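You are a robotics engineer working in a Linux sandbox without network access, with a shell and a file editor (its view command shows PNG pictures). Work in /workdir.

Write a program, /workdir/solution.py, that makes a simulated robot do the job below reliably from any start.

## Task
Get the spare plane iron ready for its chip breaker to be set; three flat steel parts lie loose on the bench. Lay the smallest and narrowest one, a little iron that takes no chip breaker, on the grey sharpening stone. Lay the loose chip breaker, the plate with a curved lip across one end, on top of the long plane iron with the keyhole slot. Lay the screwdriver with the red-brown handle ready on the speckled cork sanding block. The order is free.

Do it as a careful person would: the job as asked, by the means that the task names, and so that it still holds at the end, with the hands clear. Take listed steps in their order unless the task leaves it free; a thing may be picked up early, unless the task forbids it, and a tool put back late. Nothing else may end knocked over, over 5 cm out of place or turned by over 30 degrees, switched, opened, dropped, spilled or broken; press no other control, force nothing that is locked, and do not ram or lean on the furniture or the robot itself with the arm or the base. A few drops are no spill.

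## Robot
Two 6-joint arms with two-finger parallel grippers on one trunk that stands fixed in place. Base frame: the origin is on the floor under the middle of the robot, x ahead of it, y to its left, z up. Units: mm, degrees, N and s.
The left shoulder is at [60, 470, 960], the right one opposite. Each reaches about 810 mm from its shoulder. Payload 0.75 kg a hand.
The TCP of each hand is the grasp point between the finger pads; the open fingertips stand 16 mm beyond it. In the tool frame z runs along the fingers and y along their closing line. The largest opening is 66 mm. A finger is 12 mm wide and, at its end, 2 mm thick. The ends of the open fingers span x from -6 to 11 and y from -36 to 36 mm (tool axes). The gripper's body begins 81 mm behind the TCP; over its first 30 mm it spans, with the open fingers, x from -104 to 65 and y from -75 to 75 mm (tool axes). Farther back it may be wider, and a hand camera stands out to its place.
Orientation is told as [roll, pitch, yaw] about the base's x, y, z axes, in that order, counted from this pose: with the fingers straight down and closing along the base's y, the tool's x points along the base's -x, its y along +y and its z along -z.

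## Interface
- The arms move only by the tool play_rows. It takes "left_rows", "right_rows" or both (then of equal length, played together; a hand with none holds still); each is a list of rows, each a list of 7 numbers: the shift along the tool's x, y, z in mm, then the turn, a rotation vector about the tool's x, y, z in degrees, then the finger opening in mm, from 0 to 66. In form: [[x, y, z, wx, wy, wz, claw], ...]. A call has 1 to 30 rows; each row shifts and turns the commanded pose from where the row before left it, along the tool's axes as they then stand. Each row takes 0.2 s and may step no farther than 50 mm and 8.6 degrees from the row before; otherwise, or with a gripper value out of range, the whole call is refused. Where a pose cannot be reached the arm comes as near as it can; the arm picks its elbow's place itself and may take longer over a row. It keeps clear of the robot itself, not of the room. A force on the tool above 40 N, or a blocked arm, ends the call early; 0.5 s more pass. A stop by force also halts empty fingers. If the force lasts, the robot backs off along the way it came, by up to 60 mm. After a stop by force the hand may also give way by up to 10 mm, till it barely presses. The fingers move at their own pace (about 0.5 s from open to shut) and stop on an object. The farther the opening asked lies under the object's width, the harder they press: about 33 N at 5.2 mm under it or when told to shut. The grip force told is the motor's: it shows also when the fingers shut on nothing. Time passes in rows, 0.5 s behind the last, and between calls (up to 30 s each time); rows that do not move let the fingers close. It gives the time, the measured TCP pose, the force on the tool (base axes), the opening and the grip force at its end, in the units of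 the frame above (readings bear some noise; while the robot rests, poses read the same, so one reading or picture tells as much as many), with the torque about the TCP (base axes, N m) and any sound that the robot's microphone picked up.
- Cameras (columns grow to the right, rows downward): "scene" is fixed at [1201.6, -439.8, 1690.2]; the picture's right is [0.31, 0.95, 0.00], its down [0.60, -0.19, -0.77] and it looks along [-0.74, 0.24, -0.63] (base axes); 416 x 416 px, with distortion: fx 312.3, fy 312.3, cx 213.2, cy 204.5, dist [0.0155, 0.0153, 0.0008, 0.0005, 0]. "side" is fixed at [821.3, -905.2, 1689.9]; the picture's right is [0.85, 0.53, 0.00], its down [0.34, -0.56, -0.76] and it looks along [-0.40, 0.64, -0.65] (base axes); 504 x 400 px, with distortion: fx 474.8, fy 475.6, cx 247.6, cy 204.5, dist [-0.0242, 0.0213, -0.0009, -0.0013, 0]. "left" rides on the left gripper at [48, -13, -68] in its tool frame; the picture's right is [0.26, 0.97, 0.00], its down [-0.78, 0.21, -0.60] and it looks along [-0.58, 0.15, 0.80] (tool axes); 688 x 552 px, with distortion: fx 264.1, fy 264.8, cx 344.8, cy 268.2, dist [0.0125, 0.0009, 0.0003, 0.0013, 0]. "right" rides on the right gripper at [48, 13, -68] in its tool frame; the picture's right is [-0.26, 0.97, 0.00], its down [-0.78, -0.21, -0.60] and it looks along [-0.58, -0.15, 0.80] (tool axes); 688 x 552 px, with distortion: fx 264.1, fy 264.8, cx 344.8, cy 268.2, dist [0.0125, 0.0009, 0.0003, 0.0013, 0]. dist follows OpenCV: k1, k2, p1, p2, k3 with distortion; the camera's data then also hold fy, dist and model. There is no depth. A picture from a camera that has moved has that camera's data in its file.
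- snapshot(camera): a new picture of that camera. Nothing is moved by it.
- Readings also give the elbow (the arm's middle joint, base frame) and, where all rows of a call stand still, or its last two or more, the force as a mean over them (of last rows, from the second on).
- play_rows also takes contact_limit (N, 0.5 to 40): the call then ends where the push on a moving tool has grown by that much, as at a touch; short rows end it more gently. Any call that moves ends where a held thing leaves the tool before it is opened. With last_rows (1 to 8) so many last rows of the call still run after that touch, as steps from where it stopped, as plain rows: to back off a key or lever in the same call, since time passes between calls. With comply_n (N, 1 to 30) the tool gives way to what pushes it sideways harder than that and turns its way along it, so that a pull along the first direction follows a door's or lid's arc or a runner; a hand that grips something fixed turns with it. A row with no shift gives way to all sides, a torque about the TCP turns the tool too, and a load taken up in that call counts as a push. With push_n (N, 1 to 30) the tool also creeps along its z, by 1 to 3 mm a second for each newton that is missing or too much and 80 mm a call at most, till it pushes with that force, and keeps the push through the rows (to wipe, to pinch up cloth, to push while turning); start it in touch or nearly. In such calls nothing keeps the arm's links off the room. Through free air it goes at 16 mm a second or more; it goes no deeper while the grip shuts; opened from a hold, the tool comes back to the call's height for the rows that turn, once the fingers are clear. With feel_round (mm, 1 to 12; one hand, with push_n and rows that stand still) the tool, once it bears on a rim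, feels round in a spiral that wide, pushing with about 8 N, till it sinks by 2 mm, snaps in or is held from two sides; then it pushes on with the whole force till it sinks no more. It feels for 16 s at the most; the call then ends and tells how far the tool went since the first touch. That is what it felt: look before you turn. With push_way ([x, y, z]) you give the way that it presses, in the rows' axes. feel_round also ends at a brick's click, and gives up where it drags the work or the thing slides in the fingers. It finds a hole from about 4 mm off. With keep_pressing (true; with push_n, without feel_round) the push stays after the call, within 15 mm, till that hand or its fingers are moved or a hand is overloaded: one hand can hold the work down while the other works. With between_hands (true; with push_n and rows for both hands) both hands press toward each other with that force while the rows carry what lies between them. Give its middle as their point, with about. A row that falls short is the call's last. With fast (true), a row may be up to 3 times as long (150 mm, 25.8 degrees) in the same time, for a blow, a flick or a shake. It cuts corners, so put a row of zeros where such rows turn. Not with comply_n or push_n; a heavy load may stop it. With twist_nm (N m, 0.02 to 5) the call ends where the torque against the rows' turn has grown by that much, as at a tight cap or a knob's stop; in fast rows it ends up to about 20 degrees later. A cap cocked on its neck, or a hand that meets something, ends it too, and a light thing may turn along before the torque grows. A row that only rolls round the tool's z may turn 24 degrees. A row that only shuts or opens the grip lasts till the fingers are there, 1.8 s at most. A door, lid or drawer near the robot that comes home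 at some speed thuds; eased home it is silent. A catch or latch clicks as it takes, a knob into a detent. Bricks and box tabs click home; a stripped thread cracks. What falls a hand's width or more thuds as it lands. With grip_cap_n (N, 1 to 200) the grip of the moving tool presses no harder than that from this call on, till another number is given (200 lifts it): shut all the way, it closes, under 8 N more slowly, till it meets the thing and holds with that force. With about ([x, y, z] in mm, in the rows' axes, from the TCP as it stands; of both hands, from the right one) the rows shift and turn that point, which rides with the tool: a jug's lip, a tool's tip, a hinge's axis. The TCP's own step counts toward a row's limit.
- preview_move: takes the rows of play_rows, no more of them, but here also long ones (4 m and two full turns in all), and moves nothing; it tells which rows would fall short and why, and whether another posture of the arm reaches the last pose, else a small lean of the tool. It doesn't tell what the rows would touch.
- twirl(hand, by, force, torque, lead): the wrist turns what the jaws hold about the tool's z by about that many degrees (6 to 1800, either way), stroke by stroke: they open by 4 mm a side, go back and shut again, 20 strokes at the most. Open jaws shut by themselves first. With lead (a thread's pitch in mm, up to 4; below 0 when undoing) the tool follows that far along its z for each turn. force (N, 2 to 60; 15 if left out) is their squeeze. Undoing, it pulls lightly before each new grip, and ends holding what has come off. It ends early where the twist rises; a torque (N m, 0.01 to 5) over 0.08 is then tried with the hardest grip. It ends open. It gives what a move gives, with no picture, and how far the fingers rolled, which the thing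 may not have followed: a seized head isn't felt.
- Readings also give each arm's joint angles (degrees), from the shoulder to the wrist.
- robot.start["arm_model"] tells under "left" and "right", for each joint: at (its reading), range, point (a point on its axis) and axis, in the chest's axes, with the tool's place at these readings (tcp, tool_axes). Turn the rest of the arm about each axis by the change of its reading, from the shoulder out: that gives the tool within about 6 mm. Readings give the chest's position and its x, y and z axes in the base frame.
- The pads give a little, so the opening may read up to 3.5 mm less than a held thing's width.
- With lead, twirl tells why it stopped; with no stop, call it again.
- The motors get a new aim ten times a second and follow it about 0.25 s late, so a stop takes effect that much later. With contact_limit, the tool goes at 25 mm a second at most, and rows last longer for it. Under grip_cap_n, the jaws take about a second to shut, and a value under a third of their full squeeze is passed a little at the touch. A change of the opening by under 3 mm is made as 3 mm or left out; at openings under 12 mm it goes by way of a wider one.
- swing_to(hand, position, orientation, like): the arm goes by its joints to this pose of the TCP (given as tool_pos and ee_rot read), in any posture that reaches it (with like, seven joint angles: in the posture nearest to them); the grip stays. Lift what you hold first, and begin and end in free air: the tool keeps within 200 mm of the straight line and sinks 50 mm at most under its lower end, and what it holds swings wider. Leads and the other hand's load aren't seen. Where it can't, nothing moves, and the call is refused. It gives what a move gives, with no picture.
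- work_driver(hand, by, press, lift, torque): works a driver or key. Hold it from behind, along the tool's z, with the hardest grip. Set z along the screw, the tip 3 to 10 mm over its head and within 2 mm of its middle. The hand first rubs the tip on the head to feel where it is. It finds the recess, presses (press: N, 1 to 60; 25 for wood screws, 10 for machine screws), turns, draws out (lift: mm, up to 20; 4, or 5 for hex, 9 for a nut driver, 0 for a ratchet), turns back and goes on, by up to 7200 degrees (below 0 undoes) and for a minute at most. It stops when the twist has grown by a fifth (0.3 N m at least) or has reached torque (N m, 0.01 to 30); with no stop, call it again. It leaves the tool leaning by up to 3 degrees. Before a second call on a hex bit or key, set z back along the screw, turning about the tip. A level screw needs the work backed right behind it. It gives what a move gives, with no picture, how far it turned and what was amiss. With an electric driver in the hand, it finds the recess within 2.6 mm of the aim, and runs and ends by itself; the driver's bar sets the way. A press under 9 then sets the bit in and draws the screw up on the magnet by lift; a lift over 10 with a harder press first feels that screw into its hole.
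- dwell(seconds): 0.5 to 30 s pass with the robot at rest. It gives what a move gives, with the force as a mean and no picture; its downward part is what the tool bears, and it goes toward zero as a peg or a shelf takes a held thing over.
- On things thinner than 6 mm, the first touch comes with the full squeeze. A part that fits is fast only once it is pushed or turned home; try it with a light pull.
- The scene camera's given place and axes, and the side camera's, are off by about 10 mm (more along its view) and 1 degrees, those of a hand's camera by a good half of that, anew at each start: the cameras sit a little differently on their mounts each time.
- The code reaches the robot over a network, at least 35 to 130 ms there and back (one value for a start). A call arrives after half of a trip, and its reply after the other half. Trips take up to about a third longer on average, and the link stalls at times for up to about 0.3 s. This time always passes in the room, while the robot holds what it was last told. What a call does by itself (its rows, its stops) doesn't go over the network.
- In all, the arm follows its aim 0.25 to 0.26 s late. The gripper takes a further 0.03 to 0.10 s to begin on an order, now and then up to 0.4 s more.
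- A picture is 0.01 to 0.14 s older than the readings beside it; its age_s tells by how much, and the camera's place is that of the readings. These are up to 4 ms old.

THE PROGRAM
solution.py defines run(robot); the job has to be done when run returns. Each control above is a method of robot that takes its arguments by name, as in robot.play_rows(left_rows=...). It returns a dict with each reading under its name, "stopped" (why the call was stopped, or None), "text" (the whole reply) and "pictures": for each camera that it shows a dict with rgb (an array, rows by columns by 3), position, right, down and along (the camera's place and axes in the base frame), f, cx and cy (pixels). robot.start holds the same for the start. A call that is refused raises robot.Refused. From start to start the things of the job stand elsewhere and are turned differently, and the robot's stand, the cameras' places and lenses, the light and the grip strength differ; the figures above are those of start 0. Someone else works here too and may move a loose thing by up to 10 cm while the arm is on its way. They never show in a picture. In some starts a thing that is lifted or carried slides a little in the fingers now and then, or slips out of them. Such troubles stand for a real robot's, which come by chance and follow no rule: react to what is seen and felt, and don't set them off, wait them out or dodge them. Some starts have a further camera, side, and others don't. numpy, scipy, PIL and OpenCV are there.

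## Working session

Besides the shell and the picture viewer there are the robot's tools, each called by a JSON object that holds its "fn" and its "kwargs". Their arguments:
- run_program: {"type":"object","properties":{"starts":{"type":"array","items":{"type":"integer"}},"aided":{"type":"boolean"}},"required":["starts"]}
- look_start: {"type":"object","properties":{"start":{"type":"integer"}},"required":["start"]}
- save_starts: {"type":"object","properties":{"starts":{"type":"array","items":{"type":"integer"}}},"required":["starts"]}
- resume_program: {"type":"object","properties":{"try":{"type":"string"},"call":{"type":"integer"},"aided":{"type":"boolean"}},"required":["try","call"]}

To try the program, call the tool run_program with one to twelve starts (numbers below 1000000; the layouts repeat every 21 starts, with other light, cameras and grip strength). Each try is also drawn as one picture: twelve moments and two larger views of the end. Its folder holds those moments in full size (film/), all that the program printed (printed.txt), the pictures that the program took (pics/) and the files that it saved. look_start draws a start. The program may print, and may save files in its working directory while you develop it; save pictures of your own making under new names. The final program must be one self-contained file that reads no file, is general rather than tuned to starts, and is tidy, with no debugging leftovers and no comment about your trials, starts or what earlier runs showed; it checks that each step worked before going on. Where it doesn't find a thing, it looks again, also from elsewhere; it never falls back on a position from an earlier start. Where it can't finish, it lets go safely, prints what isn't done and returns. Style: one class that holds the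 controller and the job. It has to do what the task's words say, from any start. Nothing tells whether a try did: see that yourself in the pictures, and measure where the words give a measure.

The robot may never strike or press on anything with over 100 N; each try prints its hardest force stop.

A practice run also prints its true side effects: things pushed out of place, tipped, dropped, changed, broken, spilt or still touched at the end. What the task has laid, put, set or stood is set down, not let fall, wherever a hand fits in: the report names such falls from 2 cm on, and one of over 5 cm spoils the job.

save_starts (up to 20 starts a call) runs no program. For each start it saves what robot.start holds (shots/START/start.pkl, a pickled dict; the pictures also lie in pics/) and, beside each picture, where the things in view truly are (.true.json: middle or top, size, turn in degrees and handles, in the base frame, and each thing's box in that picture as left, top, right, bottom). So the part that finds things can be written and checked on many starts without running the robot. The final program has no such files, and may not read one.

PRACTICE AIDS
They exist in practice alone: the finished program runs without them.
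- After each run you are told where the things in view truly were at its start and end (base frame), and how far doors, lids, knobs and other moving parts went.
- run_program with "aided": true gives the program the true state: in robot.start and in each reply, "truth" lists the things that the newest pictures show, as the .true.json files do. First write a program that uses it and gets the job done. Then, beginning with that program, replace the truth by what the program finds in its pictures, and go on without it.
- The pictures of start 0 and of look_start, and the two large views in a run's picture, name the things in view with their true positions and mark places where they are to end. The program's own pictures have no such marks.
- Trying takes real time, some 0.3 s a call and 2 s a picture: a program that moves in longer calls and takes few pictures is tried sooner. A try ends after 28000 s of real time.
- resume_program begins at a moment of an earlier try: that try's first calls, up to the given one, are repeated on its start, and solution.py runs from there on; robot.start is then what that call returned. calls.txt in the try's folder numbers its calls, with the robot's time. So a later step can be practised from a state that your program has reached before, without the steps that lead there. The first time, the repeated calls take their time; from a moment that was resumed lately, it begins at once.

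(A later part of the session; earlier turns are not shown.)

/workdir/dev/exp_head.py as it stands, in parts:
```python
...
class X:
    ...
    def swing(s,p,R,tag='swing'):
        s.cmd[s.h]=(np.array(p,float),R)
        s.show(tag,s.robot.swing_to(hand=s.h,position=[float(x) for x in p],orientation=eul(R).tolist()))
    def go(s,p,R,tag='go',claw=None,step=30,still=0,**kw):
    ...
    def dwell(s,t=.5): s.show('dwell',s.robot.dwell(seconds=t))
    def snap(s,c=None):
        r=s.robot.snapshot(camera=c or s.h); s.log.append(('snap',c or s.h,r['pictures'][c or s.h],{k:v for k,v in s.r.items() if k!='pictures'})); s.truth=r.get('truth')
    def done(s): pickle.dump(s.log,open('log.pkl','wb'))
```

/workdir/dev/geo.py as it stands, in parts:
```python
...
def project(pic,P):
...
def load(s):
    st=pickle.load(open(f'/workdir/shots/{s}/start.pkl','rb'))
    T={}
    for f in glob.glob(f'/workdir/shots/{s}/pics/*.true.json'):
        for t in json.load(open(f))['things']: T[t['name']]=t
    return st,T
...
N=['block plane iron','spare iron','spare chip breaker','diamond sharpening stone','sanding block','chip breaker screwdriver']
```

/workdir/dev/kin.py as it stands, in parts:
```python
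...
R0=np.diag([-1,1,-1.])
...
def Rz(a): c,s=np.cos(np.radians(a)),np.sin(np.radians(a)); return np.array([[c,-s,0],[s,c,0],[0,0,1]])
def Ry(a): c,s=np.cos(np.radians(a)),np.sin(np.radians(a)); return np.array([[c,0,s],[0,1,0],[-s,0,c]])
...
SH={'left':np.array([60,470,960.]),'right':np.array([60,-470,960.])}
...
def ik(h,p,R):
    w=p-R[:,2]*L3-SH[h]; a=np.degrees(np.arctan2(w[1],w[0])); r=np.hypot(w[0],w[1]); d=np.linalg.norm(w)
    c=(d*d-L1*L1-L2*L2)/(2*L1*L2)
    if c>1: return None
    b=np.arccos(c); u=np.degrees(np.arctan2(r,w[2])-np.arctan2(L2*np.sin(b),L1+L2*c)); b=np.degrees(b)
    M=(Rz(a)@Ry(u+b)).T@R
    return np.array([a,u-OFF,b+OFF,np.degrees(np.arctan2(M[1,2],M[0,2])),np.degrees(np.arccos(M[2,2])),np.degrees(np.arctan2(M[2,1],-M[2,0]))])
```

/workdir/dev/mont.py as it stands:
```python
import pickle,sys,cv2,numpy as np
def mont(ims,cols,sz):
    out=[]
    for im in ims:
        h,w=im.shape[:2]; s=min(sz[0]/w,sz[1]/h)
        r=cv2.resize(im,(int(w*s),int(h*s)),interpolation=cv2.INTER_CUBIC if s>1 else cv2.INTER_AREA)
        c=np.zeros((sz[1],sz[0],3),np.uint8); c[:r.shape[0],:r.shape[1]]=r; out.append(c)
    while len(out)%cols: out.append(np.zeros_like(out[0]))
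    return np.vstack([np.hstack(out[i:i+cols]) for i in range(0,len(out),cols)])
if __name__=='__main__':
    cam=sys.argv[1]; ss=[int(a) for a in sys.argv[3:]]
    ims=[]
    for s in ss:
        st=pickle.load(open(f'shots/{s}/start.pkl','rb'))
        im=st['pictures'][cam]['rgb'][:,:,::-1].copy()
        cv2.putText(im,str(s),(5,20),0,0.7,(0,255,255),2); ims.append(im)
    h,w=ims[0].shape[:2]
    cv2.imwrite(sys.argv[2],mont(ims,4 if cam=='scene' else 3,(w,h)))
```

```bash
cd /workdir; cat $(ls -d runs/*/ | tail -1)printed.txt | cut -c1-150
```

```text
[44.56 43.58 40.41  0.16 76.01 -0.45]
swing t 1.6 dp [ -3.4  -1.3 -10.5] cmd-q [-0.14  0.06 -1.84  0.15  0.28 -0.43] F [-21.6, -20.5, -7.3] [-0.21, 0.33, -0.01] 66.0  
go t 2.5 dp [ -1.4   0.3 -32.4] cmd-q [-0.14 -3.22  0.51  0.16 -0.79 -0.15] F [25.0, 26.1, 3.0] [-0.24, 0.12, -0.03] 66.0  
dwell t 3.6 dp [ -1.2   0.1 -31.7] cmd-q [-0.14 -2.92  0.11  0.16 -0.49 -0.15] F [24.3, 24.4, 5.5] [-0.33, 0.27, 0.01] 66.0  
dwell t 4.7 dp [ -1.3   0.1 -31.6] cmd-q [-0.14 -2.92  0.01  0.16 -0.39 -0.15] F [23.1, 22.8, 3.3] [-0.32, 0.22, -0.01] 66.0  
dwell t 5.7 dp [ -1.3   0.  -31.4] cmd-q [-0.14 -2.92  0.01  0.16 -0.39 -0.15] F [21.7, 21.4, 2.0] [-0.28, 0.21, -0.04] 66.0  
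dwell t 6.8 dp [ -1.5   0.1 -31. ] cmd-q [-0.14 -2.82  0.01  0.06 -0.39 -0.15] F [19.8, 20.2, 1.9] [-0.28, 0.17, -0.02] 66.0  
dwell t 7.9 dp [ -1.5   0.  -30.8] cmd-q [-0.14 -2.82 -0.09  0.06 -0.39 -0.15] F [18.7, 18.5, 1.9] [-0.23, 0.16, 0.01] 66.0  
dwell t 9.0 dp [ -1.5   0.  -30.6] cmd-q [-0.14 -2.82 -0.09  0.06 -0.39 -0.15] F [18.1, 18.2, 1.4] [-0.22, 0.2, -0.02] 66.0  
zero t 9.8 dp [ -1.4  -0.1 -30.7] cmd-q [-0.14 -2.72 -0.09  0.06 -0.39 -0.15] F [17.0, 17.5, 1.8] [-0.25, 0.16, -0.03] 66.0  
zero t 10.6 dp [ -1.4  -0.2 -30.5] cmd-q [-0.14 -2.72 -0.09  0.06 -0.39 -0.15] F [16.8, 16.8, 2.1] [-0.2, 0.18, -0.04] 66.0  
zero t 11.4 dp [ -1.5  -0.2 -30.3] cmd-q [-0.14 -2.72 -0.09  0.06 -0.39 -0.15] F [15.6, 15.8, 2.0] [-0.22, 0.11, -0.04] 66.0  
zero t 12.2 dp [ -1.6  -0.3 -30. ] cmd-q [-0.14 -2.72 -0.09  0.06 -0.39 -0.15] F [14.2, 14.9, 0.5] [-0.2, 0.1, -0.05] 66.0  
zero5 t 14.0 dp [ -1.6  -0.3 -29.6] cmd-q [-0.14 -2.62 -0.19  0.06 -0.39 -0.15] F [13.7, 15.1, 1.0] [-0.19, 0.13, -0.03] 66.0  
zero5 t 15.8 dp [ -1.6  -0.3 -29.2] cmd-q [-0.14 -2.52 -0.19  0.06 -0.29 -0.15] F [13.4, 12.9, 0.5] [-0.18, 0.1, -0.02] 66.0  
zero5 t 17.6 dp [ -1.5  -0.4 -28.7] cmd-q [-0.14 -2.52 -0.19  0.06 -0.29 -0.15] F [11.9, 12.4, -0.2] [-0.14, 0.09, -0.01] 66.0  
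side t 18.4 dp [ -2.3   0.5 -28.4] cmd-q [-0.24 -2.51 -0.22  0.16 -0.28 -0.16] F [0.8, 0.3, -4.2] [0.01, -0.14, -0.05] 66.0  
dwell t 19.5 dp [ -1.9   0.3 -27.8] cmd-q [-0.24 -2.41 -0.22  0.16 -0.28 -0.16] F [-3.7, -2.7, -6.1] [0.09, -0.28, -0.06] 66.0  
dwell t 20.6 dp [ -1.7   0.3 -27.3] cmd-q [-0.14 -2.41 -0.12  0.16 -0.28 -0.16] F [-3.5, -1.6, -5.7] [0.07, -0.21, -0.02] 66.0  
dwell t 21.7 dp [ -1.7   0.3 -27.1] cmd-q [-0.14 -2.41 -0.12  0.16 -0.38 -0.16] F [-2.2, -0.9, -5.3] [0.12, -0.22, -0.03] 66.0  
dwell t 22.8 dp [ -1.6   0.3 -26.6] cmd-q [-0.14 -2.41 -0.02  0.16 -0.38 -0.16] F [-1.8, -0.8, -4.6] [0.06, -0.18, -0.03] 66.0  
dwell t 23.9 dp [ -1.4   0.2 -25.9] cmd-q [-0.14 -2.41 -0.02  0.16 -0.38 -0.16] F [-1.1, 0.9, -4.4] [0.02, -0.18, -0.05] 66.0  
dwell t 25.0 dp [ -1.3   0.2 -25.6] cmd-q [-0.14 -2.31 -0.02  0.16 -0.38 -0.16] F [0.4, 0.6, -3.7] [0.05, -0.17, -0.07] 66.0  
side5 t 26.8 dp [ -1.   -0.2 -25.3] cmd-q [-0.09 -2.3  -0.03  0.11 -0.37 -0.01] F [13.4, 14.9, 3.2] [-0.22, 0.06, -0.03] 66.0  
side5 t 28.6 dp [ -1.8   0.6 -25.2] cmd-q [-0.23 -2.29 -0.05  0.16 -0.36 -0.16] F [14.7, 14.3, 4.8] [-0.32, 0.2, -0.08] 66.0  
side5 t 30.4 dp [ -2.1   0.6 -26.1] cmd-q [-0.18 -2.28 -0.27  0.12 -0.25 -0.11] F [17.8, 17.9, 4.3] [-0.29, 0.17, -0.07] 66.0  
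side5 t 32.2 dp [ -2.1  -0.3 -27.3] cmd-q [-0.13 -2.17 -0.59  0.07 -0.14 -0.06] F [19.7, 20.8, 5.0] [-0.3, 0.21, -0.05] 66.0  
side5 t 34.0 dp [ -2.7  -0.3 -28.2] cmd-q [-0.18 -2.16 -0.81  0.12  0.07 -0.11] F [14.2, 13.8, 0.7] [-0.23, 0.09, -0.03] 66.0  
down5 t 35.8 dp [ -2.1  -0.8 -25.4] cmd-q [-0.08 -2.13 -0.28  0.12 -0.38 -0.02] F [-3.6, -3.0, -4.2] [-0.05, -0.05, -0.07] 66.0  
down5 t 37.6 dp [ -1.6  -0.3 -24.7] cmd-q [-0.08 -2.2  -0.07  0.12 -0.42 -0.02] F [12.9, 13.3, 2.1] [-0.31, 0.22, -0.03] 66.0  
down5 t 39.4 dp [ -0.9   0.  -23.9] cmd-q [-0.08 -2.27  0.13  0.12 -0.36 -0.03] F [16.9, 16.1, 5.1] [-0.3, 0.24, 0.01] 66.0  
down5 t 41.1 dp [ -1.1  -0.1 -24.1] cmd-q [-0.08 -2.33  0.12  0.12 -0.49 -0.03] F [18.1, 17.4, 4.4] [-0.31, 0.25, 0.01] 66.0  
down5 t 42.9 dp [ -1.7  -0.7 -26.7] cmd-q [-0.08 -2.28 -0.2   0.13 -0.21 -0.03] F [8.6, 8.7, 0.2] [-0.22, 0.12, 0.0] 66.0  
down5 t 44.7 dp [ -1.6  -0.2 -25.9] cmd-q [-0.08 -2.32 -0.04  0.13 -0.33 -0.04] F [19.2, 17.2, 4.1] [-0.32, 0.23, 0.01] 66.0  
down5 t 46.5 dp [ -1.2   0.1 -24.5] cmd-q [-0.08 -2.36  0.22  0.03 -0.45 -0.04] F [17.8, 16.8, 4.5] [-0.31, 0.26, -0.02] 66.0  
down5 t 48.3 dp [ -1.1  -0.3 -24.2] cmd-q [-0.08 -2.4   0.26  0.03 -0.46 -0.05] F [16.3, 16.6, 4.1] [-0.33, 0.22, -0.02] 66.0  
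[44.52 32.74 63.14  0.32 52.12 -0.6 ]
swing t 49.4 dp [  1.9  -0.7 -30.2] cmd-q [ 0.12 -2.86  0.29 -0.   -0.63  0.24] F [20.6, 18.9, 3.6] [-0.15, 0.26, 0.05] 66.0  
go t 50.2 dp [  0.4   0.3 -20.9] cmd-q [-0.08 -2.46  1.14  0.22 -1.28 -0.1 ] F [14.7, 13.2, 2.6] [-0.17, 0.32, 0.03] 66.0  
dwell t 51.3 dp [  0.4   0.3 -22.2] cmd-q [-0.08 -2.46  0.84  0.22 -0.98 -0.1 ] F [14.7, 14.3, 2.1] [-0.2, 0.31, 0.03] 66.0  
dwell t 52.4 dp [  0.2   0.3 -22.2] cmd-q [-0.08 -2.36  0.74  0.22 -0.98 -0.1 ] F [14.2, 13.5, 1.6] [-0.22, 0.34, 0.0] 66.0  
dwell t 53.5 dp [  0.    0.3 -22.2] cmd-q [-0.08 -2.36  0.74  0.22 -0.98 -0.1 ] F [12.9, 12.5, 1.8] [-0.17, 0.34, 0.01] 66.0  
dwell t 54.6 dp [ -0.1   0.3 -22.2] cmd-q [-0.08 -2.36  0.64  0.22 -0.98 -0.1 ] F [12.1, 10.7, 1.8] [-0.16, 0.27, 0.02] 66.0  
dwell t 55.7 dp [ -0.1   0.1 -22.3] cmd-q [-0.08 -2.36  0.64  0.22 -0.98 -0.1 ] F [11.1, 10.7, 1.3] [-0.13, 0.27, 0.02] 66.0  
dwell t 56.8 dp [ -0.2   0.2 -22.2] cmd-q [-0.08 -2.36  0.64  0.22 -0.88 -0.1 ] F [11.1, 10.1, 1.1] [-0.17, 0.26, 0.04] 66.0  
zero t 57.6 dp [ -0.3   0.2 -22.2] cmd-q [-0.08 -2.26  0.64  0.22 -0.88 -0.1 ] F [10.4, 9.6, 1.1] [-0.13, 0.21, 0.0] 66.0  
zero t 58.4 dp [ -0.3   0.2 -22.1] cmd-q [-0.08 -2.26  0.64  0.22 -0.88 -0.1 ] F [9.6, 7.5, -0.2] [-0.13, 0.23, 0.02] 66.0  
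zero t 59.2 dp [ -0.4   0.2 -22. ] cmd-q [-0.08 -2.26  0.54  0.22 -0.88 -0.1 ] F [8.7, 8.1, 0.7] [-0.11, 0.19, -0.01] 66.0  
zero t 60.0 dp [ -0.4   0.2 -21.9] cmd-q [-0.18 -2.26  0.54  0.22 -0.88 -0.1 ] F [8.5, 8.5, 1.0] [-0.08, 0.24, 0.02] 66.0  
zero5 t 61.8 dp [ -0.7   0.3 -21.7] cmd-q [-0.18 -2.26  0.54  0.22 -0.88 -0.2 ] F [7.9, 7.4, 1.2] [-0.11, 0.15, 0.0] 66.0  
zero5 t 63.6 dp [ -0.8   0.3 -21.5] cmd-q [-0.18 -2.16  0.54  0.32 -0.88 -0.2 ] F [7.7, 6.1, -0.3] [-0.05, 0.13, 0.0] 66.0  
zero5 t 65.4 dp [ -0.9   0.3 -21.3] cmd-q [-0.18 -2.16  0.54  0.32 -0.88 -0.2 ] F [5.9, 6.2, -1.1] [-0.09, 0.16, 0.06] 66.0  
side t 66.2 dp [ -1.9   1.5 -21. ] cmd-q [-0.39 -2.15  0.42  0.43 -0.77 -0.5 ] F [13.3, 14.2, 4.1] [-0.36, 0.25, -0.01] 66.0  
dwell t 67.3 dp [ -1.9   1.3 -21.1] cmd-q [-0.29 -2.15  0.42  0.43 -0.77 -0.5 ] F [12.7, 13.0, 2.8] [-0.39, 0.18, -0.02] 66.0  
dwell t 68.4 dp [ -1.9   1.2 -21.2] cmd-q [-0.29 -2.05  0.42  0.43 -0.77 -0.5 ] F [11.8, 12.0, 2.3] [-0.34, 0.2, -0.02] 66.0  
dwell t 69.5 dp [ -1.7   1.  -21.2] cmd-q [-0.29 -2.05  0.32  0.43 -0.77 -0.4 ] F [8.2, 10.4, 2.2] [-0.32, 0.14, -0.03] 66.0  
dwell t 70.5 dp [ -1.7   0.9 -21.1] cmd-q [-0.29 -2.05  0.32  0.43 -0.77 -0.4 ] F [8.8, 9.9, 1.5] [-0.25, 0.13, -0.05] 66.0  
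dwell t 71.7 dp [ -1.6   0.7 -21.1] cmd-q [-0.29 -2.05  0.32  0.43 -0.77 -0.4 ] F [8.1, 8.8, 0.9] [-0.24, 0.16, 0.0] 66.0  
dwell t 72.8 dp [ -1.6   0.6 -21. ] cmd-q [-0.29 -2.05  0.32  0.43 -0.77 -0.4 ] F [6.9, 8.3, 1.9] [-0.23, 0.15, 0.01] 66.0  
side5 t 74.5 dp [ -2.1   1.  -21. ] cmd-q [-0.35 -2.04  0.21  0.44 -0.67 -0.4 ] F [8.6, 9.9, 2.2] [-0.29, 0.16, -0.04] 66.0  
side5 t 76.3 dp [ -2.    0.5 -21.8] cmd-q [-0.21 -1.94  0.    0.45 -0.56 -0.3 ] F [7.6, 7.8, 0.9] [-0.19, 0.07, -0.01] 66.0  
side5 t 78.1 dp [ -2.    0.5 -21.5] cmd-q [-0.27 -1.93 -0.01  0.35 -0.55 -0.3 ] F [0.4, 2.3, -3.0] [0.02, -0.2, 0.02] 66.0  
side5 t 79.9 dp [ -2.2   0.5 -21.3] cmd-q [-0.23 -1.92 -0.02  0.36 -0.54 -0.3 ] F [2.5, 4.1, -1.1] [-0.05, -0.06, -0.03] 66.0  
side5 t 81.7 dp [ -2.3   0.5 -21.4] cmd-q [-0.29 -1.91 -0.04  0.36 -0.53 -0.3 ] F [9.2, 10.6, 1.6] [-0.28, 0.19, -0.03] 66.0  
down5 t 83.5 dp [ -2.4   0.3 -20.2] cmd-q [-0.29 -1.76 -0.04  0.37 -0.48 -0.31] F [12.7, 11.8, 3.0] [-0.33, 0.19, -0.04] 66.0  
down5 t 85.3 dp [ -2.1   0.6 -19.2] cmd-q [-0.29 -1.71  0.06  0.37 -0.53 -0.31] F [10.9, 10.6, 3.4] [-0.35, 0.24, -0.01] 66.0  
down5 t 87.1 dp [ -1.7   0.4 -17.7] cmd-q [-0.19 -1.66  0.15  0.38 -0.58 -0.22] F [9.9, 11.0, 3.8] [-0.33, 0.22, -0.03] 66.0  
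down5 t 88.9 dp [ -2.   -0.1 -18.3] cmd-q [-0.19 -1.6  -0.07  0.38 -0.42 -0.23] F [9.7, 10.6, 3.1] [-0.26, 0.29, 0.03] 66.0  
down5 t 90.7 dp [ -1.6   0.2 -16.4] cmd-q [-0.19 -1.54  0.11  0.39 -0.46 -0.24] F [9.0, 8.1, 3.4] [-0.31, 0.27, -0.01] 66.0  
down5 t 92.5 dp [ -1.1   0.6 -14.5] cmd-q [-0.19 -1.48  0.29  0.4  -0.5  -0.25] F [8.0, 6.7, 4.7] [-0.33, 0.26, 0.03] 66.0  
down5 t 94.3 dp [ -1.8   0.  -15.6] cmd-q [-0.19 -1.41 -0.03  0.4  -0.44 -0.26] F [8.4, 8.3, 3.9] [-0.32, 0.24, 0.0] 66.0  
down5 t 96.0 dp [ -1.5   0.2 -13.9] cmd-q [-0.19 -1.34  0.13  0.41 -0.48 -0.26] F [7.5, 7.2, 3.3] [-0.27, 0.26, -0.02] 66.0  
[41.82 32.11 58.4   0.   89.48 -3.18]
swing t 97.7 dp [ -1.7   1.1 -23.5] cmd-q [-0.18 -2.04 -1.13 -0.1   0.47 -0.08] F [-3.4, -3.6, -7.6] [0.31, -0.18, 0.0] 66.0  
go t 98.5 dp [ -0.4   2.5 -17.3] cmd-q [-0.18 -2.39  0.7  -0.1  -0.52 -0.08] F [14.6, 13.1, 3.1] [-0.15, 0.28, -0.03] 66.0  
dwell t 99.6 dp [ -0.5   2.2 -18.6] cmd-q [-0.18 -2.39  0.5  -0.1  -0.32 -0.08] F [14.6, 14.3, 4.1] [-0.16, 0.36, -0.03] 66.0  
dwell t 100.7 dp [ -0.6   2.1 -18.7] cmd-q [-0.18 -2.39  0.5  -0.1  -0.32 -0.08] F [13.5, 12.5, 3.8] [-0.14, 0.35, -0.04] 66.0  
dwell t 101.8 dp [ -0.6   2.  -18.7] cmd-q [-0.18 -2.29  0.4  -0.1  -0.32 -0.08] F [13.3, 12.5, 2.7] [-0.15, 0.31, -0.02] 66.0  
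dwell t 102.9 dp [ -0.6   1.9 -18.6] cmd-q [-0.18 -2.29  0.4   0.   -0.32 -0.08] F [12.0, 10.1, 2.8] [-0.17, 0.29, -0.01] 66.0  
dwell t 104.0 dp [ -0.6   1.8 -18.6] cmd-q [-0.18 -2.29  0.4   0.   -0.32 -0.08] F [10.9, 9.6, 2.1] [-0.15, 0.27, -0.02] 66.0  
dwell t 105.2 dp [ -0.6   1.7 -18.6] cmd-q [-0.18 -2.29  0.4   0.   -0.32 -0.08] F [10.6, 9.3, 1.8] [-0.11, 0.26, -0.05] 66.0  
zero t 106.0 dp [ -0.6   1.7 -18.5] cmd-q [-0.18 -2.29  0.3   0.   -0.22 -0.08] F [8.7, 9.9, 1.2] [-0.1, 0.26, -0.02] 66.0  
zero t 106.8 dp [ -0.6   1.8 -18.2] cmd-q [-0.18 -2.19  0.3   0.   -0.22 -0.08] F [8.5, 8.5, 2.0] [-0.07, 0.26, -0.04] 66.0  
zero t 107.5 dp [ -0.6   1.8 -18.1] cmd-q [-0.18 -2.19  0.3   0.   -0.22 -0.08] F [9.6, 9.2, 1.4] [-0.1, 0.2, -0.01] 66.0  
zero t 108.3 dp [ -0.5   1.7 -18.1] cmd-q [-0.18 -2.19  0.3   0.   -0.22 -0.08] F [7.7, 7.7, 1.3] [-0.11, 0.24, -0.02] 66.0  
zero5 t 110.1 dp [ -0.5   1.6 -17.9] cmd-q [-0.18 -2.19  0.3   0.   -0.22 -0.08] F [8.1, 7.0, 0.7] [-0.11, 0.23, -0.02] 66.0  
zero5 t 111.9 dp [ -0.5   1.6 -17.8] cmd-q [-0.18 -2.19  0.3   0.   -0.22 -0.08] F [6.3, 6.2, 0.9] [-0.08, 0.17, 0.03] 66.0  
zero5 t 113.7 dp [ -0.4   1.3 -17.6] cmd-q [-0.18 -2.09  0.2   0.   -0.22 -0.08] F [6.0, 5.6, 0.9] [-0.05, 0.2, -0.03] 66.0  
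side t 114.5 dp [ -1.3   2.5 -17.7] cmd-q [-0.3  -2.04  0.13  0.   -0.19 -0.1 ] F [13.5, 12.8, 3.8] [-0.2, 0.33, -0.06] 66.0  
dwell t 115.6 dp [ -1.3   2.3 -17.8] cmd-q [-0.3  -2.04  0.13  0.   -0.19 -0.1 ] F [12.4, 12.4, 3.6] [-0.22, 0.28, 0.0] 66.0  
dwell t 116.7 dp [ -1.3   2.2 -17.8] cmd-q [-0.3  -2.04  0.13  0.   -0.09 -0.1 ] F [11.5, 12.0, 2.9] [-0.18, 0.32, -0.07] 66.0  
dwell t 117.8 dp [ -1.3   2.1 -17.8] cmd-q [-0.3  -2.04  0.03  0.   -0.09 -0.1 ] F [10.1, 10.6, 3.2] [-0.16, 0.26, -0.03] 66.0  
dwell t 118.9 dp [ -1.5   1.8 -17.7] cmd-q [-0.2  -2.04  0.03  0.   -0.09 -0.1 ] F [8.3, 9.6, 2.8] [-0.13, 0.28, -0.08] 66.0  
dwell t 120.0 dp [ -1.4   1.7 -17.7] cmd-q [-0.2  -1.94  0.03  0.   -0.09 -0.1 ] F [8.7, 8.4, 2.6] [-0.17, 0.28, -0.04] 66.0  
dwell t 121.1 dp [ -1.4   1.6 -17.6] cmd-q [-0.2  -1.94  0.03  0.   -0.09 -0.1 ] F [8.2, 7.1, 2.1] [-0.14, 0.24, -0.04] 66.0  
side5 t 122.9 dp [ -1.    1.2 -17.6] cmd-q [-0.16 -1.92 -0.11  0.   -0.07 -0.06] F [11.7, 11.5, 4.2] [-0.2, 0.31, -0.07] 66.0  
side5 t 124.7 dp [ -1.3   1.4 -17.6] cmd-q [-0.21 -1.9  -0.15  0.   -0.05 -0.11] F [8.0, 8.9, 1.2] [-0.13, 0.23, -0.05] 66.0  
side5 t 126.4 dp [ -1.8   1.5 -17.5] cmd-q [-0.27 -1.77 -0.29  0.    0.06 -0.17] F [6.8, 7.3, 1.8] [-0.15, 0.25, -0.04] 66.0  
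side5 t 128.2 dp [ -1.6   0.9 -17.4] cmd-q [-0.23 -1.75 -0.33  0.    0.08 -0.13] F [9.7, 9.4, 2.6] [-0.17, 0.28, -0.04] 66.0  
side5 t 130.0 dp [ -2.    1.2 -17.3] cmd-q [-0.19 -1.72 -0.38  0.    0.1  -0.19] F [6.3, 7.2, 0.9] [-0.13, 0.18, -0.02] 66.0  
down5 t 131.8 dp [ -1.1   1.6 -15.9] cmd-q [-0.19 -1.72 -0.21  0.    0.12 -0.19] F [12.2, 10.6, 4.3] [-0.23, 0.36, -0.03] 66.0  
down5 t 133.6 dp [ -1.3   1.2 -15.9] cmd-q [-0.19 -1.71 -0.14  0.    0.05 -0.19] F [11.4, 10.8, 4.6] [-0.19, 0.32, -0.05] 66.0  
down5 t 135.4 dp [ -1.7   0.7 -16.2] cmd-q [-0.19 -1.6  -0.28  0.    0.07 -0.19] F [13.0, 11.3, 3.8] [-0.2, 0.29, -0.07] 66.0  
down5 t 137.2 dp [ -1.8   0.5 -16.1] cmd-q [-0.19 -1.58 -0.32  0.    0.   -0.09] F [6.7, 6.9, 2.3] [-0.2, 0.29, -0.04] 66.0  
down5 t 139.0 dp [ -1.3   0.4 -14.6] cmd-q [-0.19 -1.56 -0.17  0.   -0.07 -0.09] F [10.7, 10.9, 4.1] [-0.23, 0.28, -0.05] 66.0  
down5 t 140.8 dp [ -1.5   0.2 -15.1] cmd-q [-0.09 -1.54 -0.32  0.   -0.04 -0.09] F [12.8, 11.4, 4.4] [-0.25, 0.33, -0.03] 66.0  
down5 t 142.6 dp [ -1.5   0.1 -15. ] cmd-q [-0.09 -1.52 -0.38  0.   -0.   -0.09] F [11.8, 11.4, 3.7] [-0.27, 0.29, 0.01] 66.0  
down5 t 144.4 dp [ -2.3  -0.4 -15.3] cmd-q [-0.09 -1.39 -0.54  0.    0.03 -0.09] F [7.3, 6.6, 1.9] [-0.19, 0.25, -0.01] 66.0  
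```

```bash
cd /workdir; cat dev/kin.py dev/exp_head.py > solution.py; cat >> solution.py <<'E'
def run(robot):
    x=X(robot)
    T={t['name']:t for t in robot.start['truth']}
    def over(h,name,H,off=20,az=None,dz=0):
        x.h=h; c=np.array(T[name]['centre'],float); d=c-SH[h]
        if az is None: az=np.degrees(np.arctan2(d[1],d[0]))
        R=Rz(az)@Ry(-30)@Rz(160)@R0
        cam=np.array([c[0],c[1],880+H+dz])-Rz(az)@[off,0,0]
        p=cam-R@[48,13 if h=='right' else -13,-68]
        print(name,p,ik(h,p,R))
        x.swing(p+[0,0,25],R); x.dwell(); x.snap()
    x.h='left'; x.swing([330,420,1100],R0)
    x.h='right'; x.swing([400,-200,1100],Rz(40)@R0);x.swing([400,-200,1100],Rz(120)@R0)
    over('right','block plane iron',130,30)
    over('right','block plane iron',160,50)
    over('right','spare iron',160,50)
    over('right','spare iron',200,50)
    over('right','diamond sharpening stone',230,70)
    x.swing([330,-420,1100],R0)
    x.h='left'; x.swing([400,200,1100],Rz(60)@R0)
    over('left','spare chip breaker',140,40)
    over('left','sanding block',180,50)
    over('left','chip breaker screwdriver',160,50)
    # side views
    for name,azs in (('chip breaker screwdriver',(-39,51)),('spare chip breaker',(0,-90))):
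        c=np.array(T[name]['centre'],float)
        for az in azs:
            R=Rz(az)@Ry(-20)@R0; p=c+Rz(az)@[15,0,0]; p[2]=950
            x.swing(p+[0,0,60],R); x.go(p,R); e=p[2]-x.r['left_tool_pos'][2]; x.go(p+[0,0,e],R); x.dwell(); x.snap(); x.go(p+[0,0,70],R)
    x.done()
E
cat > dev/pm.py <<'E'
import sys,glob; sys.path.insert(0,'/workdir/dev')
from mont import *
d=sorted(glob.glob('/workdir/runs/*/'))[-1] if sys.argv[1]=='last' else glob.glob(f'/workdir/runs/{sys.argv[1]}*/')[0]
f=[x for x in sorted(glob.glob(d+'pics/*.png')) if '/000_' not in x]
idx=range(int(sys.argv[2]),min(len(f),int(sys.argv[3])))
cols=int(sys.argv[4]) if len(sys.argv)>4 else 3
ims=[]
for i in idx:
    im=cv2.imread(f[i]); cv2.putText(im,f'{i} '+f[i].split('/')[-1],(5,20),0,0.7,(0,255,255),2); ims.append(im)
w=1860//cols
cv2.imwrite('/workdir/tmp/m1.png',mont(ims,cols,(w,w*552//688))); print(d,len(f))
E
```

```text
(no output)
```

{"fn": "run_program", "kwargs": {"starts": [5], "aided": true}}

```text
start 5: the program ran to its end; ended at 56 s after 53 calls; force stops 0; side effects: none; picture: runs/006_start5/film.png
truly, at the start (base frame, mm): block plane iron middle [434.0, -74.0, 881.0], turned -13.0 degrees; diamond sharpening stone middle [518.0, -266.0, 893.0], turned -83.0 degrees; spare chip breaker middle [440.0, 73.0, 888.0], turned 0.0 degrees; spare iron middle [504.0, -132.0, 881.0], turned -63.0 degrees; chip breaker screwdriver middle [405.0, 277.0, 890.0], turned 51.0 degrees; sanding block middle [626.0, 109.0, 895.0], turned 0.0 degrees; spare chip breaker screw middle [440.0, 92.0, 883.0], turned to 179.9 degrees (shut 0.0, open 180.0); beeswax block middle [560.0, 350.0, 891.0], turned 70.0 degrees; smoothing plane lateral lever middle [515.0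, -515.0, 985.0], turned to 0.0 degrees (shut -24.0, open 24.0); smoothing plane cam lever middle [512.0, -538.0, 988.0], turned to -0.0 degrees (shut 0.0, open 95.0)
truly, at the end (base frame, mm): block plane iron middle [434.0, -74.0, 881.0], turned -13.0 degrees; diamond sharpening stone middle [518.0, -266.0, 893.0], turned -83.0 degrees; spare chip breaker middle [440.0, 73.0, 888.0], turned 0.0 degrees; spare iron middle [504.0, -132.0, 881.0], turned -63.0 degrees; chip breaker screwdriver middle [405.0, 277.0, 890.0], turned 51.0 degrees; sanding block middle [626.0, 109.0, 895.0], turned 0.0 degrees; spare chip breaker screw middle [440.0, 92.0, 883.0], turned to 179.9 degrees (shut 0.0, open 180.0); smoothing plane lateral lever middle [515.0, -515.0, 985.0], turned to 0.0 degrees (shut -24.0, open 24.0); smoothing plane cam lever middle [512.0, -538.0, 988.0], turned to -0.0 degrees (shut 0.0, open 95.0); smoothing plane iron middle [508.0, -559.0, 950.0], turned -8.0 degrees; smoothing plane depth wheel middle [510.0, -546.0, 914.0], turned to 60.0 degrees (shut -120.0, open 240.0); smoothing plane middle [507.0, -566.0, 942.0], turned -8.0 degrees; smoothing plane lever cap middle [505.0, -585.0, 939.0], turned -8.0 degrees; smoothing plane chip breaker middle [505.0, -583.0, 932.0], turned -8.0 degrees; jack plane lateral lever middle [616.0, -492.0, 986.0], turned to 0.0 degrees (shut -24.0, open 24.0); jack plane cam lever middle [613.0, -515.0, 988.0], turned to -0.0 degrees (shut 0.0, open 95.0)
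truly, parts that move: spare chip breaker screw turns from 0 (shut) to 180 (open) degrees: 179.9 at the start, 179.9 to 179.9 on the way, 179.9 at the end; smoothing plane lateral lever turns from -24 (shut) to 24 (open) degrees: 0 at the start, 0 to 0 on the way, 0 at the end; smoothing plane cam lever turns from 0 (shut) to 95 (open) degrees: -0 at the start, -0 to -0 on the way, -0 at the end; jack plane cam lever turns from 0 (shut) to 95 (open) degrees: -0 at the start, -0 to -0 on the way, -0 at the end; jack plane depth wheel turns from -120 (shut) to 240 (open) degrees: 60 at the start, 60 to 60 on the way, 60 at the end; short jack plane cam lever turns from 0 (shut) to 95 (open) degrees: -0 at the start, -0 to -0 on the way, -0 at the end; short jack plane lateral lever turns from -24 (shut) to 24 (open) degrees: 0 at the start, 0 to 0 on the way, 0 at the end; short jack plane depth wheel turns from -120 (shut) to 240 (open) degrees: 60 at the start, 60 to 60 on the way, 60 at the end
5, -0.04] 66.0  
swing t 33.6 dp [-3.26  1.44 -5.  ] cmd-q [ 0.09 -0.05 -0.72 -0.12 -0.09  0.22] F [-13.0, 6.2, -6.8] [-0.02, -0.32, 0.04] 66.0  
go t 34.6 dp [-1.46  0.84  0.5 ] cmd-q [ 0.09  0.15  0.03 -0.27 -0.6   0.34] F [0.9, -1.8, 5.8] [0.17, 0.19, -0.07] 66.0  
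go t 35.4 dp [-0.76  0.54 -1.3 ] cmd-q [ 0.09 -0.11 -0.01 -0.18 -0.29  0.35] F [0.0, 0.8, 5.6] [0.2, 0.2, -0.03] 66.0  
dwell t 36.4 dp [-0.96  0.54 -1.8 ] cmd-q [ 0.09 -0.21 -0.01 -0.18 -0.29  0.35] F [-1.5, 1.6, 5.2] [0.22, 0.18, -0.04] 66.0  
go t 37.7 dp [ -1.56  -0.16 -22.2 ] cmd-q [ 0.09 -2.22 -1.13  0.07  0.49 -0.05] F [1.6, -1.1, -6.8] [-0.17, -0.15, 0.03] 66.0  
swing t 39.8 dp [-2.04  1.44 -5.  ] cmd-q [-0.17 -0.02 -0.88  0.33  0.32 -0.52] F [-11.3, 9.8, -4.6] [-0.31, -0.12, -0.13] 66.0  
go t 40.8 dp [-2.24  1.84  1.4 ] cmd-q [-0.17  0.62 -0.47  0.39 -0.12 -0.72] F [1.0, -0.2, 5.5] [0.07, 0.23, 0.07] 66.0  
go t 41.5 dp [-2.14  1.54  0.  ] cmd-q [-0.17  0.41 -0.42  0.32 -0.05 -0.52] F [1.6, -0.7, 6.5] [0.1, 0.3, 0.1] 66.0  
dwell t 42.6 dp [-2.34  1.64 -0.3 ] cmd-q [-0.17  0.41 -0.52  0.32 -0.05 -0.52] F [1.3, -1.2, 5.8] [0.1, 0.28, 0.14] 66.0  
go t 43.9 dp [  0.26  -1.26 -20.4 ] cmd-q [ 0.13 -2.42 -0.71  0.02  0.44  0.02] F [2.5, -0.4, -8.2] [-0.07, -0.23, -0.09] 66.0  
swing t 45.4 dp [-1.3  3.8 -7.6] cmd-q [-0.15 -0.12 -1.1   0.1  -0.18  0.16] F [-15.4, 17.9, -6.1] [0.16, 0.01, 0.08] 66.0  
go t 46.4 dp [-1.3  0.3 -2.4] cmd-q [ 0.05 -0.34  0.17  0.28 -0.5  -0.09] F [2.0, -1.5, 6.6] [0.08, 0.22, 0.04] 66.0  
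go t 47.1 dp [-1.4  0.1 -6.6] cmd-q [ 0.05 -0.41 -0.27  0.24  0.1   0.14] F [-2.9, 4.6, 1.5] [-0.25, -0.1, -0.06] 66.0  
dwell t 48.2 dp [-1.4  0.2 -6.8] cmd-q [ 0.05 -0.51 -0.37  0.24  0.1   0.14] F [-3.2, 3.7, 2.6] [-0.22, -0.09, -0.04] 66.0  
go t 49.5 dp [ -2.    1.6 -15.2] cmd-q [ 0.05 -0.67 -1.44  0.03  0.24  0.22] F [-9.8, 12.5, -7.1] [-0.12, -0.19, 0.01] 66.0  
swing t 51.5 dp [  0.2  -0.2 -14.5] cmd-q [ 0.07 -1.41 -0.15 -0.32 -0.12  0.12] F [11.0, -10.3, 6.3] [0.3, 0.14, -0.05] 66.0  
go t 52.5 dp [ 1.1 -0.8 -4.2] cmd-q [ 0.07 -0.76  0.68 -0.32 -0.42  0.26] F [2.4, -3.3, 5.8] [0.29, 0.11, -0.08] 66.0  
go t 53.2 dp [ 0.6 -0.1 -9.5] cmd-q [ 0.07 -0.88 -0.11 -0.25  0.38 -0.05] F [-0.5, -0.4, 2.2] [-0.13, -0.32, 0.1] 66.0  
dwell t 54.3 dp [ 0.6  0.1 -9.7] cmd-q [ 0.07 -0.98 -0.11 -0.25  0.38 -0.05] F [-0.6, -0.3, 1.4] [-0.09, -0.29, 0.06] 66.0  
go t 55.6 dp [ -2.    0.7 -21.6] cmd-q [ 0.07 -1.19 -1.85  0.06  0.69 -0.32] F [-7.2, 6.2, -7.1] [-0.24, -0.1, 0.02] 66.0
```

```bash
cd /workdir; python3 dev/pm.py last 0 12 4
```

```text
/workdir/runs/006_start5/ 12
```

View /workdir/tmp/m1.png

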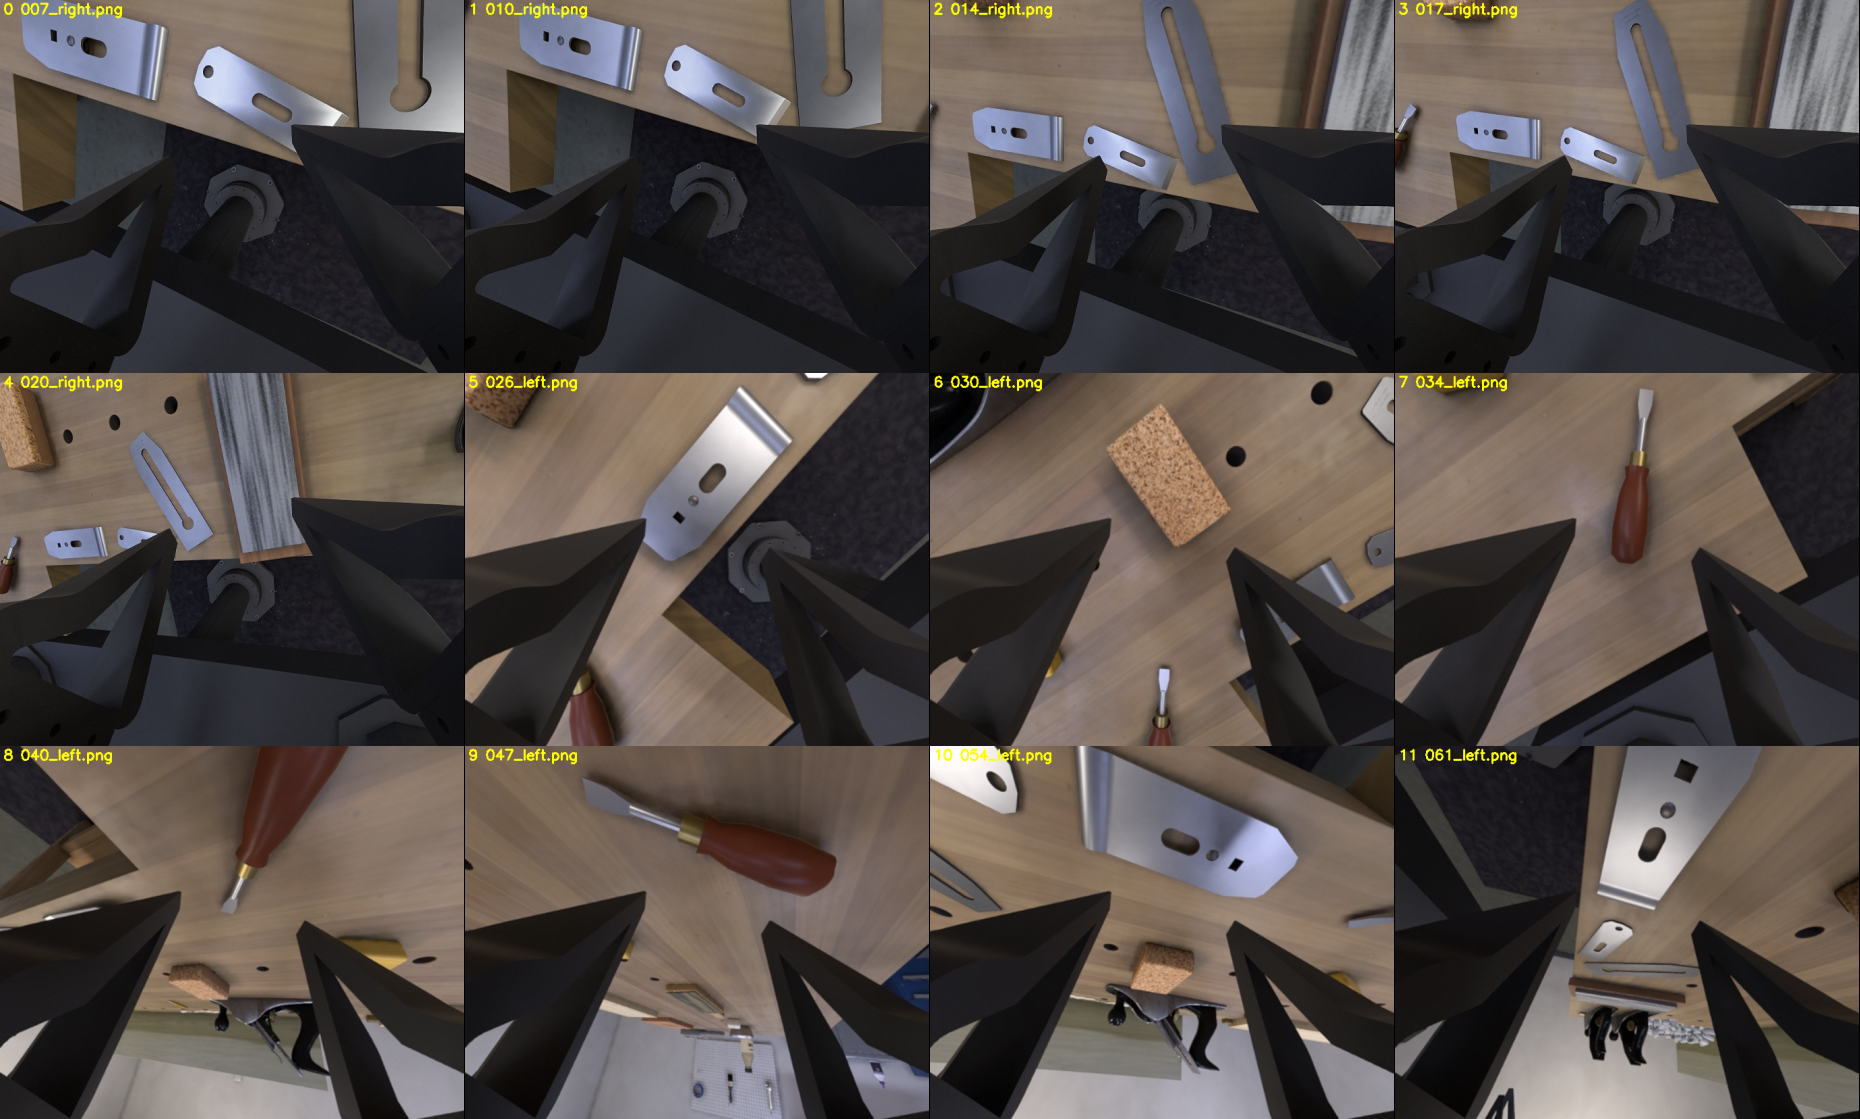

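```bash
cd /workdir; cat >> dev/geo.py <<'E'
def snaps(run):
    d=glob.glob(f'/workdir/runs/{run}*/')[0]
    return [(e[1],e[2],e[3]) for e in pickle.load(open(d+'log.pkl','rb')) if e[0]=='snap']
def local(pic,R,c,L,W,res=.2,grid=True):
    us=np.arange(-L/2,L/2,res); vs=np.arange(W/2,-W/2,-res)
    V,U=np.meshgrid(vs,us,indexing='ij')
    uv=np.nan_to_num(project(pic,c+U[...,None]*R[:,0]+V[...,None]*R[:,1]),nan=-10).astype(np.float32)
    im=cv2.remap(pic['rgb'],uv[...,0],uv[...,1],cv2.INTER_CUBIC)[:,:,::-1].copy()
    if grid:
        for u in range(-int(L/2)//10*10+10,int(L/2),10):
            for v in range(-int(W/2)//10*10+10,int(W/2),10):
                cv2.circle(im,(int(round((u+L/2)/res)),int(round((W/2-v)/res))),2 if u and v else 3,(0,255,0) if u and v else (0,0,255),-1)
    return im
E
python3 - <<'E'
import sys; sys.path.insert(0,'dev')
from geo import *; from kin import *; from mont import mont
S=snaps('006'); st,T=load(5)
ims=[]
for i,n,z in((1,N[0],883),(3,N[1],882),(5,N[2],889),(7,N[5],890),(6,N[4],910),(4,N[3],906)):
    t=T[n]; c=np.array([*t['centre'][:2],z]); 
    ims.append(local(S[i][1],Rz(t['yaw']+(90 if n!=N[4] else 0)),c,*( (220,110,.25) if n!=N[3] else (330,165,.375))))
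cv2.imwrite('tmp/m1.png',mont(ims,2,(880,440)))
E
```

```text
(no output)
```

View /workdir/tmp/m1.png

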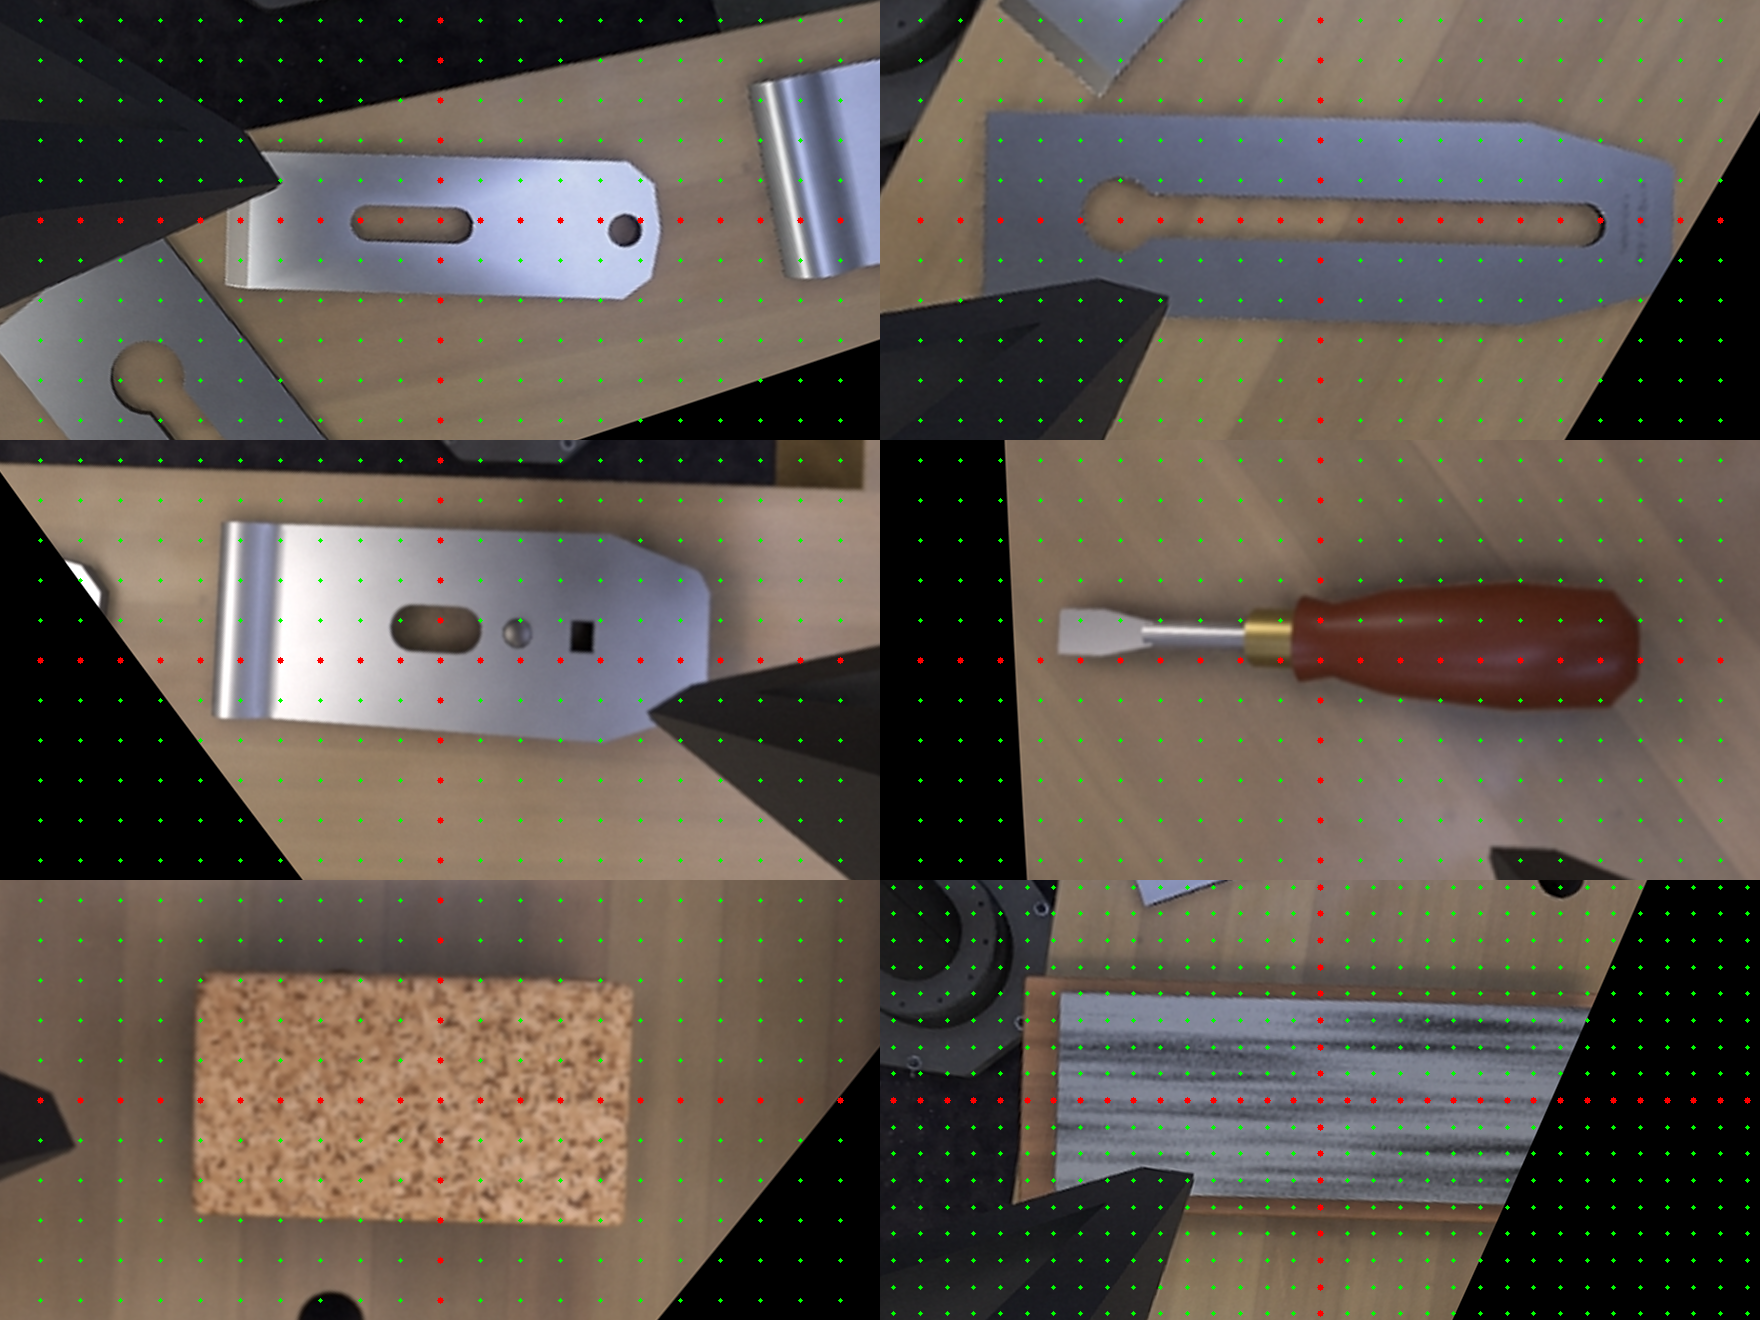

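```bash
cd /workdir; python3 - <<'E'
import sys; sys.path.insert(0,'dev')
from geo import *; from kin import *; from mont import mont
ims=[]
for f in ['003_start1/pics/043_left','003_start1/pics/032_left','003_start1/pics/034_left','006_start5/pics/034_left']:
    im=cv2.imread('runs/'+f+'.png'); im=((im/255.)**.45*255).astype(np.uint8); ims.append(im)
cv2.imwrite('tmp/m1.png',mont(ims,2,(894,717)))
z=[]
for im,(x,y) in ((ims[0],(245,225)),(ims[0],(430,265)),(ims[3],(255,235)),(ims[3],(455,280))):
    z.append(cv2.resize(im[y-40:y+40,x-40:x+40],None,fx=6,fy=6,interpolation=cv2.INTER_CUBIC))
im=cv2.imread('shots/2/pics/000_side.png'); 
z2=[cv2.resize(((im[20:140,150:270]/255.)**.5*255).astype(np.uint8),None,fx=4,fy=4,interpolation=cv2.INTER_CUBIC)]
im=cv2.imread('shots/5/pics/000_side.png'); z2.append(cv2.resize(((im[10:190,90:270]/255.)**.5*255).astype(np.uint8),(480,480),interpolation=cv2.INTER_CUBIC))
im=cv2.imread('shots/11/pics/000_scene.png'); z2.append(cv2.resize(((im[80:250,30:200]/255.)**.5*255).astype(np.uint8),(480,480),interpolation=cv2.INTER_CUBIC))
im=cv2.imread('shots/7/pics/000_scene.png'); z2.append(cv2.resize(((im[0:160,70:230]/255.)**.5*255).astype(np.uint8),(480,480),interpolation=cv2.INTER_CUBIC))
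cv2.imwrite('tmp/m2.png',mont(z+z2,4,(480,480)))
E
```

```text
(no output)
```

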